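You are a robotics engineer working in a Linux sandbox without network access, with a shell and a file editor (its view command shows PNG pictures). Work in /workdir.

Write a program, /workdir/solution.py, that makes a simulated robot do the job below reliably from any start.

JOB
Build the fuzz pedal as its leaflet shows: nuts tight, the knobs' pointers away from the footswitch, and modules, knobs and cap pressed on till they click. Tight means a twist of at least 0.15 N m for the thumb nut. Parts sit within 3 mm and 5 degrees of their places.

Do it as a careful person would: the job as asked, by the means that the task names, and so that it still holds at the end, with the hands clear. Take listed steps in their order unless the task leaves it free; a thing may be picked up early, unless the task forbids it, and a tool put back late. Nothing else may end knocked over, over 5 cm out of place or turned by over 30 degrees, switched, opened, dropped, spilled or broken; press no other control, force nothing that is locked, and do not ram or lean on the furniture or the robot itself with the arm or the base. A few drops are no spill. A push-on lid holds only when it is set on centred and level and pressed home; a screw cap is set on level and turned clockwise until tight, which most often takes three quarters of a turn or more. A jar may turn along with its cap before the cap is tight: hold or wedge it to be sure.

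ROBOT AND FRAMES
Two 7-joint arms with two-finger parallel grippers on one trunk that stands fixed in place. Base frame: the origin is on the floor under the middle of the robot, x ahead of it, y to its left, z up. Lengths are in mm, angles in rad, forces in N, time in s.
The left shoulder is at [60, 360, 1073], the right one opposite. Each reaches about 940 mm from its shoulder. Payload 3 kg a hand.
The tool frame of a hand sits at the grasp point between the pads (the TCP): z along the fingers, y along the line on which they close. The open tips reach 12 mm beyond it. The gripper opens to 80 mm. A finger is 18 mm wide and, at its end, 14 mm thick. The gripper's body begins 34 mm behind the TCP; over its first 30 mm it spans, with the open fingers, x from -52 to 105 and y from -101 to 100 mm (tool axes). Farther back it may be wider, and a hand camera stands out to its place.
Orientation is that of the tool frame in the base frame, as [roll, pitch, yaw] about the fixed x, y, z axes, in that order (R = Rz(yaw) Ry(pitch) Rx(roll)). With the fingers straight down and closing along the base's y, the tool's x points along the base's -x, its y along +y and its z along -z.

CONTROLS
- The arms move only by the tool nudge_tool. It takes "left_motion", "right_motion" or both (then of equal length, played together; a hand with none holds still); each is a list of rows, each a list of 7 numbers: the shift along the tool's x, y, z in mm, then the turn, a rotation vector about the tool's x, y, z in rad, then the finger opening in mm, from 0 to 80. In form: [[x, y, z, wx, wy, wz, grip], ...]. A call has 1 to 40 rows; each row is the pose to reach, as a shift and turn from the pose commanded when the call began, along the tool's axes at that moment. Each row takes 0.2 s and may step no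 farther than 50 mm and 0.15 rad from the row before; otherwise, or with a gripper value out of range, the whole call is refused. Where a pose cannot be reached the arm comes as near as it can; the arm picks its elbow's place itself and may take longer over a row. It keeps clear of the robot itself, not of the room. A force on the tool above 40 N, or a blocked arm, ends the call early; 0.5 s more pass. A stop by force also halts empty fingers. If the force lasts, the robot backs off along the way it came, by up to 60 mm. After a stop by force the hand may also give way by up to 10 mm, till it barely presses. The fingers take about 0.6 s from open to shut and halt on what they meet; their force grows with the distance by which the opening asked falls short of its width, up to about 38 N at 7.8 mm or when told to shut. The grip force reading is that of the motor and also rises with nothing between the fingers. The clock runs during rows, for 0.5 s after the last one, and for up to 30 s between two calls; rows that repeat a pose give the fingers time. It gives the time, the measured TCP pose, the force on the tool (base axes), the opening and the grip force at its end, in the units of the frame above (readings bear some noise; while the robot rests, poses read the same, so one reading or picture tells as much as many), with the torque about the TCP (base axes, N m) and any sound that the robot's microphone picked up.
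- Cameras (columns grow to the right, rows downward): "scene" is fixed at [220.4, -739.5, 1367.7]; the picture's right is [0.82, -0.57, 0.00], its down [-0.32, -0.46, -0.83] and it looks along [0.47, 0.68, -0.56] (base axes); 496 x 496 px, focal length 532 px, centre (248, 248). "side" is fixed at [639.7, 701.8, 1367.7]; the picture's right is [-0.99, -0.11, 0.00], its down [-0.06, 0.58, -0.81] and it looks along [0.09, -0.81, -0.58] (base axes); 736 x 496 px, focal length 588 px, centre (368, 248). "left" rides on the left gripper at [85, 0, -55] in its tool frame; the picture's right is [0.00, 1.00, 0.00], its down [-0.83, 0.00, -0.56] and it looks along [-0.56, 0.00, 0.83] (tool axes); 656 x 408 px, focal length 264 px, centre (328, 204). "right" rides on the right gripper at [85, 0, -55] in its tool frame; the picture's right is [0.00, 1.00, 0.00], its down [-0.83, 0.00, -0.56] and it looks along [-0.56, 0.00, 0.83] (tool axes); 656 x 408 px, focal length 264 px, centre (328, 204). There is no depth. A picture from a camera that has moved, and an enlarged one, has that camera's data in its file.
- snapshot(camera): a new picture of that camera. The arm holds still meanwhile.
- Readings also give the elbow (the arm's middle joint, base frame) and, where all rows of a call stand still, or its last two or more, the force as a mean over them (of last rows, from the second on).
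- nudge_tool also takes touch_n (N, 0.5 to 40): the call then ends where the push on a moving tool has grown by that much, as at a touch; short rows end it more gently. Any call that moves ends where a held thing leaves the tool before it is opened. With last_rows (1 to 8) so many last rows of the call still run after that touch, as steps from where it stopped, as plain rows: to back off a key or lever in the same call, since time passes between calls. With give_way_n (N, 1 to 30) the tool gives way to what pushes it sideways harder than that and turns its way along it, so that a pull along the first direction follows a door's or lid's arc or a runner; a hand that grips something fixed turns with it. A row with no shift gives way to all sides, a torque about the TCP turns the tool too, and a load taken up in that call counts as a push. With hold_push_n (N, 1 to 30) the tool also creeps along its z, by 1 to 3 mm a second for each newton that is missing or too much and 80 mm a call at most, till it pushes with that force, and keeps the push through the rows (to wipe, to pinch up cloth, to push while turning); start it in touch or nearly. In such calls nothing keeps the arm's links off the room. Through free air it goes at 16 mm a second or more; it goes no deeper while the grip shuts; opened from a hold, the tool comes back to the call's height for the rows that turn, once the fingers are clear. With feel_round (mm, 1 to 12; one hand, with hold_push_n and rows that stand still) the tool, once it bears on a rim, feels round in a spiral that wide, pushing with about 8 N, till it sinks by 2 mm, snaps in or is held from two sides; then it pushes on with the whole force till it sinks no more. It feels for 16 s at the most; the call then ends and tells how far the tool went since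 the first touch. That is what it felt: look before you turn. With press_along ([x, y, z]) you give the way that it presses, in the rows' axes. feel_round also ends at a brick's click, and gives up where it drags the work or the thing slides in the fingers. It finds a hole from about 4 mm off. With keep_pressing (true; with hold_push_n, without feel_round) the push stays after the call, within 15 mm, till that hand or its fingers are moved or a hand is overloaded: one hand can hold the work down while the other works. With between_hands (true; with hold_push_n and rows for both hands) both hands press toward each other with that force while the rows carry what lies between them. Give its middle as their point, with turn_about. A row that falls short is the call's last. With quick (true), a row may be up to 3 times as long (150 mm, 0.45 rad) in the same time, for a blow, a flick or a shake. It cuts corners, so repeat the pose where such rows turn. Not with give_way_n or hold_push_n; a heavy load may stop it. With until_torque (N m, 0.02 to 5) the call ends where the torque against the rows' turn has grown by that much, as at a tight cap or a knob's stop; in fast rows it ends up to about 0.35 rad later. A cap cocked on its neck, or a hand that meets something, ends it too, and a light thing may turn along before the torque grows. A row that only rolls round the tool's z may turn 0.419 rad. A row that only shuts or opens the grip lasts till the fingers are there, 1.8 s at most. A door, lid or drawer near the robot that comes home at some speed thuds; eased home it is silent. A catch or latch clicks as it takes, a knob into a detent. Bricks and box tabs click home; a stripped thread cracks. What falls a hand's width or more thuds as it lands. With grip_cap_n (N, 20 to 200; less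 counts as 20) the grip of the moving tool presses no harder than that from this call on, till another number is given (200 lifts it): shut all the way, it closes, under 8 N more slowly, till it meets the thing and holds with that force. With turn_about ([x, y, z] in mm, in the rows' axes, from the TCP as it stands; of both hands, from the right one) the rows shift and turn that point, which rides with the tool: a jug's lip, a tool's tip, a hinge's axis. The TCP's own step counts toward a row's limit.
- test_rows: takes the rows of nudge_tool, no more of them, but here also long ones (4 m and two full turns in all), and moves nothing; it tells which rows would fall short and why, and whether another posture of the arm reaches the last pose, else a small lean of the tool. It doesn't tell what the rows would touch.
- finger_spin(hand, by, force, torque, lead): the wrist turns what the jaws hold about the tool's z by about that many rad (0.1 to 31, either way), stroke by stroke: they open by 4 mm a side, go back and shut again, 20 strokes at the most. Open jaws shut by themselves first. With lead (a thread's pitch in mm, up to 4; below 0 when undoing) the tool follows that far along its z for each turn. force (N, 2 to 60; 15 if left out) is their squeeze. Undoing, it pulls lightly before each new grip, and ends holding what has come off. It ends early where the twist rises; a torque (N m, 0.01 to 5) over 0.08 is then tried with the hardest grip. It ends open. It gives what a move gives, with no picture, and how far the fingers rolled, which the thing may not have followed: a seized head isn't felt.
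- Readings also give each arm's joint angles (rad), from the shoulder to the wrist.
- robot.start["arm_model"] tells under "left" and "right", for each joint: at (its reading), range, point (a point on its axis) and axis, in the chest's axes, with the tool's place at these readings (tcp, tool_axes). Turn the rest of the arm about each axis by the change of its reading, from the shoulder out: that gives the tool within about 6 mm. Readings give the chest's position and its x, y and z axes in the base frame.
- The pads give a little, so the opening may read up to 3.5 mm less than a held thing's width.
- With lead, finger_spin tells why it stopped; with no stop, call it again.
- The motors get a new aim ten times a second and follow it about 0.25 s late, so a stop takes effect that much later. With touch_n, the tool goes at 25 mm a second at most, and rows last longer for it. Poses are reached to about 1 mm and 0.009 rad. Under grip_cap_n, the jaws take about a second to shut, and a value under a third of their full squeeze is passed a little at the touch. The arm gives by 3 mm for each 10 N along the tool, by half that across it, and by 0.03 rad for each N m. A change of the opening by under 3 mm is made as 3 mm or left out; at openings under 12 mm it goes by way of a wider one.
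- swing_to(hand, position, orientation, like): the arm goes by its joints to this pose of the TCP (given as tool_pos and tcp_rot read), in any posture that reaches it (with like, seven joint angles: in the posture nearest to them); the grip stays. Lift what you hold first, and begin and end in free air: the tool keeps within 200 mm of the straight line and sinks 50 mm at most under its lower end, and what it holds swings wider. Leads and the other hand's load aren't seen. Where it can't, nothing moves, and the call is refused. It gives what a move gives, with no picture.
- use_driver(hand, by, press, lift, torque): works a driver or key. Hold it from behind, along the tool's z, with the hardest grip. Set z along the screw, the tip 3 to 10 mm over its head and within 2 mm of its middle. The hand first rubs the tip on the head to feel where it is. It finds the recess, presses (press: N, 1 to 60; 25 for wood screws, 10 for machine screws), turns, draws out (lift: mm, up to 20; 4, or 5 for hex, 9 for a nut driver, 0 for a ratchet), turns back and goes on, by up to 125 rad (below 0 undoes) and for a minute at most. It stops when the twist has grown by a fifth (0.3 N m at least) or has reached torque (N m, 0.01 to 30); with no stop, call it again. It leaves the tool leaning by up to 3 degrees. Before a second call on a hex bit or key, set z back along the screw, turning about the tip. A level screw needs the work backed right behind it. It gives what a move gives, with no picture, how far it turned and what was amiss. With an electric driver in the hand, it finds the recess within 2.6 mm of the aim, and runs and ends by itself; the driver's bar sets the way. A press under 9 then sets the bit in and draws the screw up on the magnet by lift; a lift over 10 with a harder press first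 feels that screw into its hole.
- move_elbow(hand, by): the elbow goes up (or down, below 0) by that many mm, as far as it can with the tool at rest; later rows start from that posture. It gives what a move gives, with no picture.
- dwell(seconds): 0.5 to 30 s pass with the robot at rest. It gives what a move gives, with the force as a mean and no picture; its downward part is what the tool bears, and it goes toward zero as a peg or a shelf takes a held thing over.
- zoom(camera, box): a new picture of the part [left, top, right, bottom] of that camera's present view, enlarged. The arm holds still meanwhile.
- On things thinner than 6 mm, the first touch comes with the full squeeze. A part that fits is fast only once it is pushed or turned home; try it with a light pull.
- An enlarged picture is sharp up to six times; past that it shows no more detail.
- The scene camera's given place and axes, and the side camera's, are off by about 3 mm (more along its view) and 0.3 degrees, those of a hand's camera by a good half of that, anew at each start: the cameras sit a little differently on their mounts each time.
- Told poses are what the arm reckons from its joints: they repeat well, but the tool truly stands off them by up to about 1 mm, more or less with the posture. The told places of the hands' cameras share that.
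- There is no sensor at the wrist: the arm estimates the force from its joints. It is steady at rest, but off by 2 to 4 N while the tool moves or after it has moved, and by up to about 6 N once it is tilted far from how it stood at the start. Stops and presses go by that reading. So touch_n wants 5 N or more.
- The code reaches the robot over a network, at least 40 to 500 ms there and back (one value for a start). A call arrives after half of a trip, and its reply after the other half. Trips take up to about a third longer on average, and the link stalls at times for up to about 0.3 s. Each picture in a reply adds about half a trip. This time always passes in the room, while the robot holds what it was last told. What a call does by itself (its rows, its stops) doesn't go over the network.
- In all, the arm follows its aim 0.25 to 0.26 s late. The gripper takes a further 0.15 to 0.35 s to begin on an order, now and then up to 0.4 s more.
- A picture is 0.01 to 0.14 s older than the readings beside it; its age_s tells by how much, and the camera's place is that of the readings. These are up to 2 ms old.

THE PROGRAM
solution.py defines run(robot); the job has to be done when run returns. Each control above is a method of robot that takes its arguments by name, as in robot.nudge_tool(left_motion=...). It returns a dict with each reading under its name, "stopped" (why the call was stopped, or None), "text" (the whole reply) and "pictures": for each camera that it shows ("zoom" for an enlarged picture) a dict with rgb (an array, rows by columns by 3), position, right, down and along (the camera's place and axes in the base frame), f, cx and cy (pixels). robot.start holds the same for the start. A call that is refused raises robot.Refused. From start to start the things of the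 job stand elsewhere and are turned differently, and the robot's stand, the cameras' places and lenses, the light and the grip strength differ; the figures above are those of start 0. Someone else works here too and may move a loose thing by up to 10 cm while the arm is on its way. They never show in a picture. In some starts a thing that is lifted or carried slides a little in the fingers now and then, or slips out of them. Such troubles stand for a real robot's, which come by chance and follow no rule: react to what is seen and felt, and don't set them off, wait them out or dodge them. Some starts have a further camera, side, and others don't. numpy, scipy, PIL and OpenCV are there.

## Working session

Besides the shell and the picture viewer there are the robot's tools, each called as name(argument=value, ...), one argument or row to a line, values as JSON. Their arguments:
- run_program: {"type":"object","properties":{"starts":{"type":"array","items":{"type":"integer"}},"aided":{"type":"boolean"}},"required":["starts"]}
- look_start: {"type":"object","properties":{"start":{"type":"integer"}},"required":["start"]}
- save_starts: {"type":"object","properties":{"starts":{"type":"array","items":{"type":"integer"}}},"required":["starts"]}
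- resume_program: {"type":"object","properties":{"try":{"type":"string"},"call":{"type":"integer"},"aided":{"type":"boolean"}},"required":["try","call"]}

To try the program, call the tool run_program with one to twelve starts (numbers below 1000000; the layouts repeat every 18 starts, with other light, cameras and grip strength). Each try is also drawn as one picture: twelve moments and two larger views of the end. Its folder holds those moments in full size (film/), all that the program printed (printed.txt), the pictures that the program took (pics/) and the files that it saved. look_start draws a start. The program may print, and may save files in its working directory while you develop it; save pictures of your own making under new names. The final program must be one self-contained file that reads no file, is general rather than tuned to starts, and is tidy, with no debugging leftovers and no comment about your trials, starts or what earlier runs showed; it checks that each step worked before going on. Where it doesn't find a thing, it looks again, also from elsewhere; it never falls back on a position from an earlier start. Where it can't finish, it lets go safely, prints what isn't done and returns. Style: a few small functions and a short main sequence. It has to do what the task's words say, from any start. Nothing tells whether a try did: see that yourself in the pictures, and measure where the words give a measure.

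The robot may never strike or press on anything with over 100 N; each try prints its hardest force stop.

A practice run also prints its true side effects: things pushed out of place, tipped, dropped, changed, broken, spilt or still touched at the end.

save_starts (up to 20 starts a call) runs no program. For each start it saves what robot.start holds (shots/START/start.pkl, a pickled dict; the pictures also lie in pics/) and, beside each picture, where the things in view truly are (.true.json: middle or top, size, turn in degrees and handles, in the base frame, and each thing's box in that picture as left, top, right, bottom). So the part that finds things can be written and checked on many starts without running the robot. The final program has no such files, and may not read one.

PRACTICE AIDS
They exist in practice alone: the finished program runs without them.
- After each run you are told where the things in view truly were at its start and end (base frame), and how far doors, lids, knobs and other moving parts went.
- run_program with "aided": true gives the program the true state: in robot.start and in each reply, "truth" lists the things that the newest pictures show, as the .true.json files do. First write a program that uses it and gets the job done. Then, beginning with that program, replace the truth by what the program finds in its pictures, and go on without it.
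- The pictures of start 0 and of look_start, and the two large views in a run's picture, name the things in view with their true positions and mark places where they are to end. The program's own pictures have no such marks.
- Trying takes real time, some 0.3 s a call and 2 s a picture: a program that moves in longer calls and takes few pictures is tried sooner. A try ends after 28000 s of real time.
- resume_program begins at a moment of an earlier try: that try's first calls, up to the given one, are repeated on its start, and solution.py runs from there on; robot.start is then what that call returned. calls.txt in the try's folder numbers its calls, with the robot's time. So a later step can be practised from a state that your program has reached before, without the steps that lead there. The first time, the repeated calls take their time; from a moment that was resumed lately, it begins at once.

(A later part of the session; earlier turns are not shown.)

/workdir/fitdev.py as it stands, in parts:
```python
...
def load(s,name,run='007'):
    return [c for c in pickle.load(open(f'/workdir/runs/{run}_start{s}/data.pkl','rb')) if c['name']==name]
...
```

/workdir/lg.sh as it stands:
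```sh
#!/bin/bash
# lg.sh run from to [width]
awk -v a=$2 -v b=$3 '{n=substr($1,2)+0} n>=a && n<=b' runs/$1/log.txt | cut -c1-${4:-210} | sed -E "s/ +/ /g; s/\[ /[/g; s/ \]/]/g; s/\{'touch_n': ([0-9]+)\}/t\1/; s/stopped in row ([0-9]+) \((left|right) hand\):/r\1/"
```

```bash
cd /workdir; grep screw runs/038_start47/log.txt | tail -19 | head -4 | cut -c1-200; for r in runs/038*; do echo -n "${r##*t}: "; awk '/TAKE/{k=$4} /touch_n.: 6/{n++} /FEEL/{f++} /INSERTED/{printf "%s%d%s ", substr(k,1,3), n, f?"F" f:""; n=0; f=0} /TROUBLE/{if(n) printf "%s%dX ", substr(k,1,3), n; n=0}' $r/log.txt; echo; done; grep -h FEEL runs/038*/log.txt | cut -c1-200 | sed -E 's/ +/ /g; s/the (left|right) tool went since the first touch//; s/stopped in row.*hand.://' | head -40
```

```text
[232 454s]   screw 0.70 0.05 q -0.64>-0.43 [690.75  76.93 807.53] F [0.3 0.4 1.1] T 0.14 22.5 stopped in row 8 (right hand): the torque grew by the amount asked
[257 498s]   screw 1.64 0.4 q -0.36>1.96 [690.54 -44.49 813.42] F [0.5 2.1 0.4] T -0.15 32.5 
[258 502s]   screw -0.69 0.4 q 1.96>2.08 [690.04 -44.89 813.32] F [2.3 0.6 0.3] T -0.12 32.8 left hand out of reach, approached as far as the arm can: row 8 (row 8: joint 7 at its end (1 is at the sho
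[259 504s]   screw -0.80 0.4 q 2.08>2.08 [690.04 -44.59 813.12] F [1.7 0.4 0.2] T -0.14 32.5 left hand out of reach, approached as far as the arm can: row 7 (row 7: joint 7 at its end (1 is at the sho
36: bat1F1 boa1 red1 yel1 yel1 lid1 nut1 nut1 kno1F1 kno1 kno1 cap1F1 
37: bat1 boa1 
38: bat1 boa1 red1 red1 yel1 yel1 lid1 nut1 nut1 kno1F1 kno1 kno1 cap1 
44: bat1 boa1 red1 yel1 yel1 lid1 nut1 nut1 
45: bat1 boa1 red1 red1 yel1 yel1 lid1 nut1 nut1 
47: bat1F1 boa1 red1 yel1 lid1 nut1 nut1 
48: bat1F1 boa1 red1F1 red1 yel1F1 yel1 lid1 nut1 nut1 
49: bat1 boa1 red1 yel1 yel1 lid1 nut1 nut1 kno1 kno1 kno1F1 cap1 
50: bat1F1 boa1 red1 red1 yel1 lid1 nut1 nut1 kno1 kno1 kno1 cap1 
51: bat1 boa1 
52: bat1F1 boa1 red1 red1F1 red1 yel1F1 lid1 nut1F1 nut1F1 kno1 kno1 kno1 cap1 
53: bat1F1 boa1 red1F1 red1 yel2F2 yel1 lid1 nut1 nut1 
[101 185s] FEEL [-3.6 -0.4 -9.4] F [-1.1 2. -0.4] : [-2.8, -0.5, -9.0] |  it sank and bears again, or is held from two sides
[373 750s] FEEL [ 1.2 -1.6 -10.4] F [-2. -1.1 2.3] : [1.6, -1.9, -10.0] |  it sank and bears again, or is held from two sid
[527 1004s] FEEL [ 1.3 -2. -8.7] F [-0.2 0.5 2.7] : [1.2, -2.2, -7.9] |  it sank and bears again, or is held from two sides
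[404 808s] FEEL [ -1.2 -0.1 -10.4] F [-0.3 -1.8 2.1] : [-1.5, -0.1, -10.0] |  it sank and bears again, or is held from two si
[68 132s] FEEL [-3.2 -1.4 -9.1] F [-0.8 -0.4 2.6] : [-3.2, -1.4, -8.2] |  it sank and bears again, or is held from two sides
[86 162s] FEEL [-3.6 -1.6 -8.5] F [ 0.2 -0.1 -0.6] : [-3.6, -1.6, -8.3] |  it sank and bears again, or is held from two sides
[172 306s] FEEL [-0.7 -0.2 -5.4] F [-0.2 -0.7 1.6] : [-1.0, -0.6, -5.0] |  it sank and bears again, or is held from two sides
[249 451s] FEEL [-2.8 0.7 -6.1] F [-0.6 1. 0.6] : [-2.9, 1.0, -5.5] |  it sank and bears again, or is held from two sides
[414 837s] FEEL [-1. -2.4 -9.6] F [ 0.4 -1.1 0.7] : [-1.3, -2.8, 0.3] |  it sank and bears again, or is held from two sides
[83 165s] FEEL [-1.6 0.4 -8.6] F [-2.1 -0.3 4. ] : [-1.7, 0.5, -7.9] |  it sank and bears again, or is held from two sides
[69 151s] FEEL [ 0. -1.3 -9. ] F [-1.8 1.5 0.3] : [0.8, -1.5, -8.5] |  it sank and bears again, or is held from two sides
[170 348s] FEEL [ 0.6 1.2 -5.9] F [-0.8 -0.4 1.3] : [0.2, 1.6, -5.3] |  it sank and bears again, or is held from two sides
[264 538s] FEEL [-4.4 1.1 -2.2] F [ 0. -0.3 2. ] : [-4.5, 1.4, 0.4] |  it sank and bears again, or is held from two sides
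[314 642s] FEEL [ 0.5 -1.1 -8.5] F [0.3 0.8 1.3] : [0.6, -1.2, -7.9] |  it sank and bears again, or is held from two sides
[349 760s] FEEL [ 0.5 -0.1 -8.3] F [ 0. -0.1 0.7] : [0.6, -0.1, -7.9] |  it sank and bears again, or is held from two sides
[81 145s] FEEL [-3.4 -1.3 -9.4] F [-0.9 -0.2 0.6] : [-3.0, -1.4, -8.6] |  it sank and bears again, or is held from two sides
[183 339s] FEEL [ 1.1 0.3 -7.6] F [-0.3 0.8 5. ] : [0.6, 0.1, -1.6]
[251 453s] FEEL [-1.7 0.3 -0.8] F [-0.8 0.1 1.2] : [-1.6, 0.7, -0.4] |  the force on the tool passed its limit at 40 N (the re
[262 471s] FEEL [-1.2 1.3 -5.3] F [-1. 0.4 1.8] : [-1.2, 1.6, -5.0] |  it sank and bears again, or is held from two sides
```

```bash
cd /workdir; python3 -c "
import pickle,numpy as np
s=pickle.load(open('shots/0/start.pkl','rb'))
for h in ('left','right'):
    m=s['arm_model'][h]; print(h,m['axis'][-1],m['tool_axes'])"; for r in runs/038*; do echo -n "${r##*t}: "; grep -E "TOOK.*w 24.2.*final" $r/log.txt | awk '{printf "%s ",$4}'; echo; done; ./lg.sh 038_start37 60 98 200 | grep -E "refind|REFIND|t6|INS|TOOK|TROUB|fit|FEEL" | cut -c1-170;  ./lg.sh 038_start51 120 128 200 | cut -c1-170
```

```text
left [-0.0007, -0.0005, 1.0] [[-1.0, 0.001, -0.0007], [0.001, 1.0, 0.0005], [0.0007, 0.0005, -1.0]]
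right [-0.0003, -0.0011, -1.0] [[-1.0, 0.0029, 0.0003], [0.0029, 1.0, -0.0011], [-0.0003, -0.0011, -1.0]]
36: right right 
37: 
38: right right 
44: right left 
45: right left left 
47: right left 
48: right left 
49: right right 
50: right right 
51: 
52: right right 
53: right left 
[60 127s] refind battery m 0.98/7 [660.3 36.51 810.85] yaw -0.9 lean 0.6 d [-0.26 0.1 0.03] [0. -0.4 -0.2] | T [-2.1 -0.4 -0.6] yaw -1 tilt 1
[61 127s] refind case m 0.61/7 [688.37 -2.73 747.46] yaw -0.3 lean 0.0 d [-0.11 0.04 0.03] [-0. -0. 0.1] | T [-0.6 -0.7 -0.6] yaw 0 tilt 0
[64 133s] refind battery m 0.70/7 [659.12 35.65 770.29] yaw -0.3 lean 0.3 d [0.04 -0.01 0.02] [-0. -0.4 0.] | T [-2.2 -0.4 -1.2] yaw 0 tilt 1
[65 133s] refind case m 0.73/7 [688.38 -2.78 747.52] yaw -0.4 lean 0.0 d [0.01 -0.05 0.05] [-0. -0. -0.] | T [-0.6 -0.8 -0.5] yaw 0 tilt 0
[67 142s] l 21 [658.59 34.75 775.93] e [0.12 -0.57 2.37] [1. -1. 1.] F [-0.5 1. 5.5] g 0.0 25.7 t6 q 
[67 142s] INSERTED battery [0.15 -0.56 -0.63] yaw 0.1 lean 0.1
[71 148s] refind case m 0.66/7 [687.76 -1.89 747.49] yaw -0.9 lean 0.0 d [-0.01 0. -0.01] [-0. 0. -0.] | T [-0.2 -0.9 -0.6] yaw -1 tilt 0
[72 148s] refind battery m 0.96/7 [657.89 36.04 754.2] yaw -0.8 lean 0.6 d [-0.78 -0.49 0.7] [-0.1 -0.6 0.] | T [-2.5 -0.9 -0.3] yaw -1 tilt 0
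[78 161s] fit board m 0.58 [812.62 210.17 755.36] yaw -163.1 lean 0.2 d [0.15 -0.21 0.04] [0.2 1.1 0.1] | T [-0.9 -0.2 -0.6] yaw -163 tilt 0
[81 167s] TOOK left w 18 cost 0.54 tilt 0.15 final
[82 167s] refind board m 0.75/7 [812.37 209.91 755.41] yaw -162.8 lean 0.2 d [0.34 0.12 0.06] [-0.1 0.1 0.1] | T [-1.1 -0.4 -0.6] yaw -163 tilt 0
[86 178s] refind board m 0.71/7 [687.15 -0.75 813.34] yaw -0.7 lean 0.4 d [-0.02 -0.01 0.02] [-0.1 0.1 -0.] | T [-1.3 -0.7 -0.7] yaw -1 tilt 0
[87 178s] refind case m 0.60/7 [689.8 -2.69 747.44] yaw -0.7 lean 0.0 d [1.39 -0.16 0.02] [0. -0. 1.5] | T [1.8 -1.7 -0.6] yaw -1 tilt 0
[90 186s] refind board m 0.41/31 [690.4 -3.17 781.] yaw -0.5 lean 1.5 d [-0.42 0.02 2.1] [0.2 -0.7 -0.1] | T [-0.7 -1.3 -1.] yaw 0 tilt 5
[91 186s] refind case m 0.42/31 [689.6 -2.35 747.6] yaw 1.3 lean 0.0 d [-0.2 0.33 0.16] [0. 0. 2.] | T [1.6 -1.3 -0.4] yaw -1 tilt 0
[93 204s] l 16 [654.65 -2.92 783.73] e [-0.2 0.24 3.62] [-1. 7. 5.] F [1.3 1.9 2.5] g 0.0 17.1 t6 r14 TOUCH q 
[93 204s] INSERTED board [-0.37 0.41 0.37] yaw 0.3 lean 0.4
[97 210s] refind case m 0.43/31 [695.53 -5.64 747.69] yaw 5.0 lean 0.0 d [0.6 0.09 0.1] [-0. 0. 1.] | T [-1.5 -0.6 -0.4] yaw 5 tilt 0
[98 210s] REFIND FAILED board best 0.24 [695.53 -5.64 759.69] yaw 5.0 lean 0.0 d [0. 0. 0.] [0. -0. 0.] | T [7. -2.5 -5.3] yaw 1 tilt 8
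[98 210s] TROUBLE the board is not seen where it should be attempt>mount>check_seat>seen_in_place>refind>required
[120 260s] l 6 [652.8 25.8 793.96] e [-0.46 -0.08 0.24] [-3. -7. -1.] F [2.1 0.1 -1.3] g 0.0 17.2 t8 q 
[121 264s] l 20 [653.3 25.5 784.56] e [0.04 -0.38 2.84] [-1. -1. -1.] F [1.2 0.8 -1.8] g 0.0 17.2 t6 r18 TOUCH q 
[121 264s] INSERTED board [0.06 -0.44 -0.14] yaw -0.1 lean 0.1
[122 266s] l 2 [653. 26.5 784.36] e [-0.3 1. -0.2] [-0. -0. -0.] F [1. 1. -2.2] g 21.2 21.2 q 
[123 269s] l 8 [652.8 27.2 829.66] e [-0.2 0.7 0.3] [-0. -0. -0.] F [1.8 -1. -2.4] g 21.2 21.2 q 
[124 270s] l 3 [653. 26.3 829.36] e [0.19 0.35 -0.44] [0. 3. 4.] F [0.6 1.2 -2.8] g 21.2 21.2 q 
[125 270s] refind case m 0.64/7 [689.88 25.97 747.64] yaw -0.0 lean 0.1 d [0.02 0.01 -0.03] [-0. 0. -0.] | T [0.9 -0. -0.4] yaw 0 tilt 0
[126 270s] refind board m 0.75/7 [689.13 26.26 759.83] yaw 0.1 lean 0.2 d [-0.73 0.28 0.19] [0. 0.1 0.1] | T [-0.3 0.3 -0.2] yaw 0 tilt 0
[126 270s] CHECKPOINT mountred real 438s
[126 270s] TAKE red [766.92 298.92 757.67]
[127 277s] l 9 [766.73 299.15 835.69] e [-0.16 0.21 1.02] [-1. 6. -2.] F [0.9 0. -2.6] g 22.0 21.2 q [0.4 0.8 -0.4 0.4 0.9 0.7]
[128 277s] locate red r 2.42 m 1.00 [763.7 295.18 753.92] yaw 49.9 lean 89.9 d [2.9 3.52 -3.75] [-0. -0. 0.] | T [-0.2 0.4 -0.1] yaw -130 tilt 90
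[128 277s] TROUBLE no way to take the red attempt>mount>put_in>fetch>take>approach>required
```

```bash
cd /workdir; ls; wc -l src/*; cat src/a_geom.py src/b_parts.py
```

```text
__pycache__
collect.py
cp
dev.py
dims.pkl
dims.py
dims2.py
fing.pkl
fing.py
fing2.py
fitdev.py
hooks.py
lg.sh
lib.py
mont.py
o1.txt
o2.txt
pics
reach.pkl
runs
shots
solution.py
src
src_bak1
src_bak2
start0
t_cal.py
t_cal2.py
t_knob.py
t_mot.py
t_plan.py
t_reach.py
t_rest.py
t_survey.py
tri.py
v
  199 src/a_geom.py
  166 src/b_parts.py
  162 src/c_view.py
  236 src/d_arm.py
  109 src/e_find.py
  179 src/f_plan.py
  184 src/g_bench.py
  205 src/h_job.py
 1440 total
import re
from collections import namedtuple
from contextlib import suppress
from copy import copy
from itertools import islice, product

import cv2
import numpy as np
from scipy import ndimage
from scipy.spatial.transform import Rotation

UP = np.array([0.0, 0.0, 1.0])


class Trouble(Exception):
    """A step did not go as planned."""


class Stuck(Exception):
    """The job cannot be finished."""


def required(value, lack):
    if not value:
        raise Trouble(lack)
    return value


# ---------------------------------------------------------------- poses

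def unit(v):
    return v / (np.linalg.norm(v, axis=-1, keepdims=True) + 1e-12)


def frame(place=(0, 0, 0), turn=(0, 0, 0)):
    """4 x 4 pose from a position and a rotation vector."""
    pose = np.eye(4)
    pose[:3, :3] = Rotation.from_rotvec(turn).as_matrix()
    pose[:3, 3] = place
    return pose


def level(place, yaw=0.0):
    return frame(place, yaw * UP)


def apply(pose, points):
    return np.asarray(points, float) @ pose[:3, :3].T + pose[:3, 3]


def inverse(pose):
    return np.linalg.inv(pose)


def turn_of(pose):
    return Rotation.from_matrix(pose[:3, :3]).as_rotvec()


def angle_between(pose, other):
    return np.linalg.norm(turn_of(inverse(pose) @ other))


def yaw_of(pose):
    return np.arctan2(pose[1, 0] - pose[0, 1], pose[0, 0] + pose[1, 1])


def lean_of(pose):
    return np.arccos(np.clip(pose[2, 2], -1, 1))


def shifted(pose, by):
    return frame(by) @ pose


def turned(pose, turn):
    """The pose turned about its own origin by a rotation vector in base axes."""
    result = frame(turn=turn) @ pose
    result[:3, 3] = pose[:3, 3]
    return result


def squared(pose):
    """The pose tipped till its steepest axis is plumb."""
    axis = pose[:3, np.abs(pose[2, :3]).argmax()]
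    return turned(pose, Rotation.align_vectors(np.sign(axis[2]) * UP, axis)[0].as_rotvec())


# ---------------------------------------------------------------- shapes

class Solid:
    """Convex body between two rings of corners, with points sampled along its edges."""

    def __init__(self, low, high, colour, rounding=0.0, smooth=False, flat=0):
        low, high = np.array(low, float), np.array(high, float)
        self.low, self.high, self.colour, self.flat = low, high, colour, flat
        self.corners = np.vstack([low, high])
        ahead = np.roll(np.arange(len(low)), -1)
        sides = unit(np.cross(low[ahead] - low, high - low))
        self.normals = np.vstack([sides, UP, -UP])
        self.reach = (self.normals @ self.corners.T).max(axis=1)
        step = np.clip(np.ptp(self.corners, axis=0).max() / 24, 0.8, 3.0)
        self.edges = []
        for i, j in enumerate(ahead):
            if flat:
                self.sample(high[i], high[j], flat * UP, flat * UP, 0.0, True, step)
                continue
            self.sample(high[i], high[j], sides[i], UP, rounding, True, step)
            self.sample(low[i], low[j], sides[i], -UP, rounding, True, step)
            self.sample(low[j], high[j], sides[i], sides[j], rounding * (not smooth), not smooth, step)

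    def sample(self, start, end, face, other, rounding, crease, step):
        length = np.linalg.norm(end - start)
        count = max(1, round(length / step))
        inset = rounding * (face + other) / (1 + face @ other)
        for share in (np.arange(count) + 0.5) / count:
            point = start + share * (end - start) - inset
            self.edges.append([*point, *(end - start) / length, *face, *other, rounding, crease, length / count])

    def filling(self, step):
        """Points spread through the body."""
        limits = zip(self.corners.min(axis=0), self.corners.max(axis=0))
        axes = [np.linspace(low, high, int(np.ceil((high - low) / step)) + 1) for low, high in limits]
        points = np.stack(np.meshgrid(*axes), axis=-1).reshape(-1, 3)
        return np.vstack([self.corners, points[(points @ self.normals.T < self.reach + 0.01).all(axis=1)]])

    def blocks(self, points, eye):
        """Which of the points this body hides from the eye."""
        room = self.reach - 0.1 - points @ self.normals.T
        rate = (eye - points) @ self.normals.T
        share = room / np.where(np.abs(rate) < 1e-9, 1e-9, rate)
        enter = np.where(rate < 0, share, 0).max(axis=1)
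        return np.maximum(enter, 0) < np.where(rate >= 0, share, 1).min(axis=1)


def box(x, y, z, colour, rounding=0.0, flat=0):
    """Box between the limits x, y and z; flat makes it a mere marking that faces up (1) or down (-1)."""
    (x0, x1), (y0, y1) = sorted(x), sorted(y)
    ring = [(x0, y0), (x1, y0), (x1, y1), (x0, y1)]
    return Solid([(*c, z[0]) for c in ring], [(*c, z[1]) for c in ring], colour, rounding, flat=flat)


def rod(x, y, radius, z, colour, rounding=0.0, sides=24, top=None, flat=0):
    """Upright cylinder or, with another radius at its top, a cone."""
    angles = (np.arange(sides) + 0.5) * 2 * np.pi / sides
    rings = [[(x + r * np.cos(a), y + r * np.sin(a), height) for a in angles]
             for r, height in ((radius, z[0]), (top or radius, z[1]))]
    return Solid(*rings, colour, rounding, smooth=sides > 12, flat=flat)


def hole(x, y, radius, z, facing=1):
    return rod(x, y, radius, (z - 0.01, z), None, flat=facing)


class Shape:
    """A rigid thing made of solids."""

    def __init__(self, solids):
        self.solids = solids
        self.bodies = [solid for solid in solids if not solid.flat]
        self.edges = np.vstack([solid.edges for solid in solids])
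        self.owner = np.concatenate([[i] * len(solid.edges) for i, solid in enumerate(solids)])
        self.rank = np.arange(len(self.edges)) * 0.618034 % 1
        self.corners = np.vstack([solid.corners for solid in solids])
        self.middle = (self.corners.min(axis=0) + self.corners.max(axis=0)) / 2
        self.radius = np.linalg.norm(self.corners - self.middle, axis=1).max()
        self.filling = np.vstack([solid.filling(np.clip(self.radius / 12, 3, 20)) for solid in self.bodies])
        self.patches = [(solid.colour, 0.7 * corner + 0.3 * solid.corners.mean(axis=0)) for solid in solids
                        if solid.colour for corner in solid.corners[::len(solid.corners) // 8]]

    def nears(self, points, margin):
        """Whether any of the points lies within a margin of the shape."""
        return any((points @ solid.normals.T < solid.reach + margin).all(axis=1).any() for solid in self.bodies)

    def hides(self, pose, points, eye):
        back = inverse(pose)
        points, eye = apply(back, points), apply(back, eye)
        hidden = np.zeros(len(points), bool)
        near = np.linalg.norm(np.cross(unit(points - eye), self.middle - eye), axis=1) < self.radius
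        for solid in self.bodies if near.any() else ():
            hidden[near] |= solid.blocks(points[near], eye)
        return hidden

    def contours(self, pose, eye, gap):
        """Edge points seen from the eye, about gap apart, with their directions and sharpness."""
        eye = apply(inverse(pose), eye)
        point, along, face, other = (self.edges[:, i:i + 3] for i in (0, 3, 6, 9))
        rounding, crease = self.edges[:, 12:13], self.edges[:, 13] > 0
        view = unit(eye - point)
        facing = [(side * view).sum(axis=1) > 0 for side in (face, other)]
        outline = facing[0] != facing[1]
        across = unit(np.cross(along, view))
        across *= np.sign((across * (face + other)).sum(axis=1, keepdims=True))
        point = point + rounding * np.where(outline[:, None], across, unit(face + other))
        index = np.flatnonzero((outline | (facing[0] & crease)) & (self.rank * gap < self.edges[:, 14]))
        for i, solid in enumerate(self.solids):
            if not solid.flat:
                index = index[~solid.blocks(point[index], eye) | (self.owner[index] == i)]
        sharp = outline | (rounding[:, 0] == 0)
        return apply(pose, point[index]), along[index] @ pose[:3, :3].T, sharp[index]


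# ---------------------------------------------------------------- the kit
# Every part has its origin in the middle of its underside, z up. In the pedal, x runs from
# the footswitch to the knobs and y to the left.

STUDS = [(2.0, 60.5), (2.0, -60.5)]
SHAFTS = [(40.0, 42.0), (40.0, 0.0), (40.0, -42.0)]
SWITCH = (-37.0, 0.0)
SOCKETS = {"red": (16.0, 21.0), "yellow": (16.0, -21.0)}


def peg(place, radius, tip, z):
    """A rod that narrows to its tip."""
    return [rod(*place, radius, z[:2], None), rod(*place, radius, z[1:], None, top=tip)]


def stud_solids(base):
    return [solid for stud in STUDS for solid in peg(stud, 2.55, 1.55, np.add(base, (39, 54.4, 55.9)))]


def shaft_solids(base):
    z = np.add(base, (12.8, 21.3, 32.3, 33.6, 42, 44))
    solids = [rod(*SWITCH, 6, z[[1, 3]], None), *peg(SWITCH, 3.5, 2.7, z[3:])]
    for shaft in SHAFTS:
        solids += [rod(*shaft, 3.85, z[[0, 2]], None), *peg(shaft, 2.85, 2.25, z[[2, 4, 5]])]
    return solids


def case_solids():
    solids = [box((-58, 58), (-70, 70), (0.5, 6), "orange"), rod(*SWITCH, 4, (6, 12), None)]
    for side in (-1, 1):
        solids += [box((-60, 60), (side * 69.3, side * 72.5), (0, 39), "orange", 0.8),
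                   box((side * 56.8, side * 60), (-72.5, 72.5), (0, 39), "orange", 0.8),
                   rod(16, side * 44, 4, (6, 12), None), rod(16, side * 44, 1.5, (12, 19), None),
                   rod(48, side * 44, 4, (6, 12), None),
                   box((-29.7 + side * 24.5, -29.7 + side * 26.5), (22, 54), (6, 14), None)]
        solids += [box((x, x + 10), (38 + side * 14, 38 + side * 16), (6, 14), None) for x in (-54.2, -15.2)]
    return solids + [rod(*stud, 6, (6, 39), None) for stud in STUDS] + stud_solids(0)


def board_solids():
    solids = [box((4.1, 53.8), (-51.8, 51.8), (0, 1.8), "green"), box((-50.8, 4.1), (-13.9, 13.9), (0, 1.8), "green"),
              box((-46, -28), (-9, 9), (1.8, 21.3), "blue", 0.5), hole(16, 44, 2.2, 1.8), hole(16, -44, 2.2, 1.8),
              *(rod(*shaft, 8.1, (1.8, 12.8), None) for shaft in SHAFTS), *shaft_solids(0)]
    for colour, (x, y) in SOCKETS.items():
        for side in (-1, 1):
            solids += [box((x + side * 6.3, x + side * 8.4), (y - 10.45, y + 10.45), (1.8, 6.7), colour),
                       box((x - 6.3, x + 6.3), (y + side * 8.35, y + side * 10.45), (1.8, 6.7), colour)]
    return solids


def lid_solids(bottom):
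    return [box((-60, 60), (-72.5, 72.5), (bottom, 3), "orange"), box((-3, 7), (-20, 20), (3, 21.5), None, 1.5),
            hole(*SWITCH, 7.25, 3), *(hole(*shaft, 5.2, 3) for shaft in SHAFTS),
            *(hole(*stud, 2.95, 3) for stud in STUDS)]


def mat_solids():
    rests = [((74, 130), 210), ((0, 130), 237), ((0, 130), 253), ((74, 130), 280), ((20, 120), -215), ((20, 120), -275)]
    return [box((-172.5, 172.5), (-367.5, 367.5), (-8, 0), "grey")] + [box(x, (y - 4, y + 4), (0, 8), None) for x, y in rests]


SHAPES = {
    "mat": Shape(mat_solids()),
    "case": Shape(case_solids()),
    "board": Shape(board_solids()),
    "lid": Shape(lid_solids(0)),
    "shut case": Shape(lid_solids(-39) + stud_solids(-39) + shaft_solids(-27)),
    "battery": Shape([box((-24, 8), (-13.2, 13.2), (0, 17.1), "blue", 1.4),
                      box((8, 21.4), (-13.2, 13.2), (0, 17.1), "pale", 1.4)]),
    "red": Shape([box((-6.05, 6.05), (-8, 8), (0, 19), "red", 1.2)]),
    "yellow": Shape([box((-6.05, 6.05), (-8, 8), (0, 19), "yellow", 1.2)]),
    "nut": Shape([rod(0, 0, 12.55, (4, 13), "yellow", sides=12), rod(0, 0, 5, (0, 4), None), hole(0, 0, 2.8, 13)]),
    "knob": Shape([rod(0, 0, 9.4, (0, 16.5), "dark", 1.1),
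                   box((0.9, 8.9), (-0.85, 0.85), (16.5, 16.6), "pale", flat=1), hole(0, 0, 3.1, 0, -1)]),
    "cap": Shape([rod(0, 0, 12.05, (0, 13.2), "pale", 1.0)]),
}
# For each part, in the leaflet's order: what it sits on, its places in the pedal, how far over
# a place it begins to engage and how far over it it first bears, and what makes it fast.
Seat = namedtuple("Seat", "owner places entry bears fixing")
SEATS = {"battery": Seat("case", [(-29.75, 38, 6)], 8, 2, None),
         "board": Seat("case", [(0, 0, 12)], 7, 0, None),
         "red": Seat("board", [(*SOCKETS["red"], 13.8)], 5, 0.2, "snap"),
         "yellow": Seat("board", [(*SOCKETS["yellow"], 13.8)], 5, 0.2, "snap"),
         "lid": Seat("case", [(0, 0, 39)], 17, 0, None),
         "nut": Seat("lid", [(*stud, 42) for stud in STUDS], 14, 5.2, "thread"),
         "knob": Seat("lid", [(*shaft, 44) for shaft in SHAFTS], 12, 1.2, "snap"),
         "cap": Seat("lid", [(*SWITCH, 46.2)], 10, 1.2, "snap")}
KIT = ["case", "lid", "board", "battery", "nut", "nut", "red", "yellow", "cap", "knob", "knob", "knob"]
MAIN_COLOUR = {"case": "orange", "lid": "orange", "board": "green", "battery": "blue", "red": "red",
               "yellow": "yellow", "nut": "yellow", "cap": "pale", "knob": "dark"}


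def spins(count, repeats=1):
    """Turns about z, evenly spread over the share of a circle after which a part looks the same."""
    return [level((0, 0, 0), 2 * np.pi * i / count / repeats) for i in range(count)]


UPRIGHT, LYING, EDGEWAYS = frame(), frame(turn=(0, np.pi / 2, 0)), frame(turn=(np.pi / 2, 0, 0))
MODULE_RESTS = [spin @ rest for spin in spins(12, 2) for rest in (LYING, UPRIGHT, EDGEWAYS)]
RESTS = {"case": spins(90), "lid": spins(90), "board": spins(72), "battery": spins(48),
         "red": MODULE_RESTS, "yellow": MODULE_RESTS, "nut": spins(2, 12), "cap": spins(1),
         "knob": spins(24) + [spin @ LYING @ roll for spin in spins(24) for roll in spins(3)]}
# The poses in which a part looks the same. A module does so upside down, but snaps in only one way up.
FLIP = frame((0, 0, 19), (0, np.pi, 0))
MODULE_TWINS = spins(2) + [spin @ FLIP for spin in spins(2)]
TWINS = {"red": MODULE_TWINS, "yellow": MODULE_TWINS, "nut": spins(12), "cap": spins(12)}


def resting(shape, turn, place):
    """The pose of a shape that is turned so, with its middle over the place and its lowest point on it."""
    corners = apply(turn, shape.corners)
    return shifted(turn, place - np.r_[apply(turn, shape.middle)[:2], corners[:, 2].min()])


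class Part:
    def __init__(self, kind, pose):
        self.kind, self.shape, self.pose, self.twins = kind, SHAPES[kind], pose, TWINS.get(kind, [UPRIGHT])
        self.mounted = self.covered = False

    def at(self, pose):
        moved = copy(self)
        moved.pose = pose
        return moved

    @property
    def ends(self):
        """One twin for each end that may be the upper one."""
        return {round(twin[2, 2]): twin for twin in self.twins}.values()

    @property
    def middle(self):
        return apply(self.pose, self.shape.middle)


class Relief:
    """The height of whatever stands on the table, on a grid of 2 mm, with a slope for the leaflet behind the mat."""

    def __init__(self, mat, parts):
        behind = np.arange(350, 1150, 2) - mat.pose[0, 3] - 230
        self.heights = np.tile(mat.pose[2, 3] - 8 + 2 * behind.clip(0), (800, 1)).astype(np.float32)
        bodies = [apply(part.pose, solid.corners) for part in [mat, *parts] for solid in part.shape.bodies]
        for corners in sorted(bodies, key=lambda corners: corners[:, 2].max()):
            cv2.fillConvexPoly(self.heights, cv2.convexHull(self.cells(corners)), corners[:, 2].max())
        self.grown = {}

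    @staticmethod
    def cells(points):
        return np.clip(np.round((points[..., :2] - (350, -800)) / 2), 0, (399, 799)).astype(np.int32)

    def under(self, points, margin=0):
        """The greatest height within the margin around each point."""
        if margin not in self.grown:
            disc = cv2.getStructuringElement(cv2.MORPH_ELLIPSE, (margin | 1, margin | 1))
            self.grown[margin] = cv2.dilate(self.heights, disc)
        cells = self.cells(points)
        return self.grown[margin][cells[..., 1], cells[..., 0]]

    def clearance(self, points, margin):
        return (points[..., 2] - self.under(points, margin)).min(axis=-1)

    def settle(self, part):
        """The pose of a resting part, with the small error in its seen height taken out."""
        gap = self.clearance(apply(part.pose, part.shape.filling), 0)
        return shifted(part.pose, -np.clip(gap, -2.5, 2.5) * UP)
```

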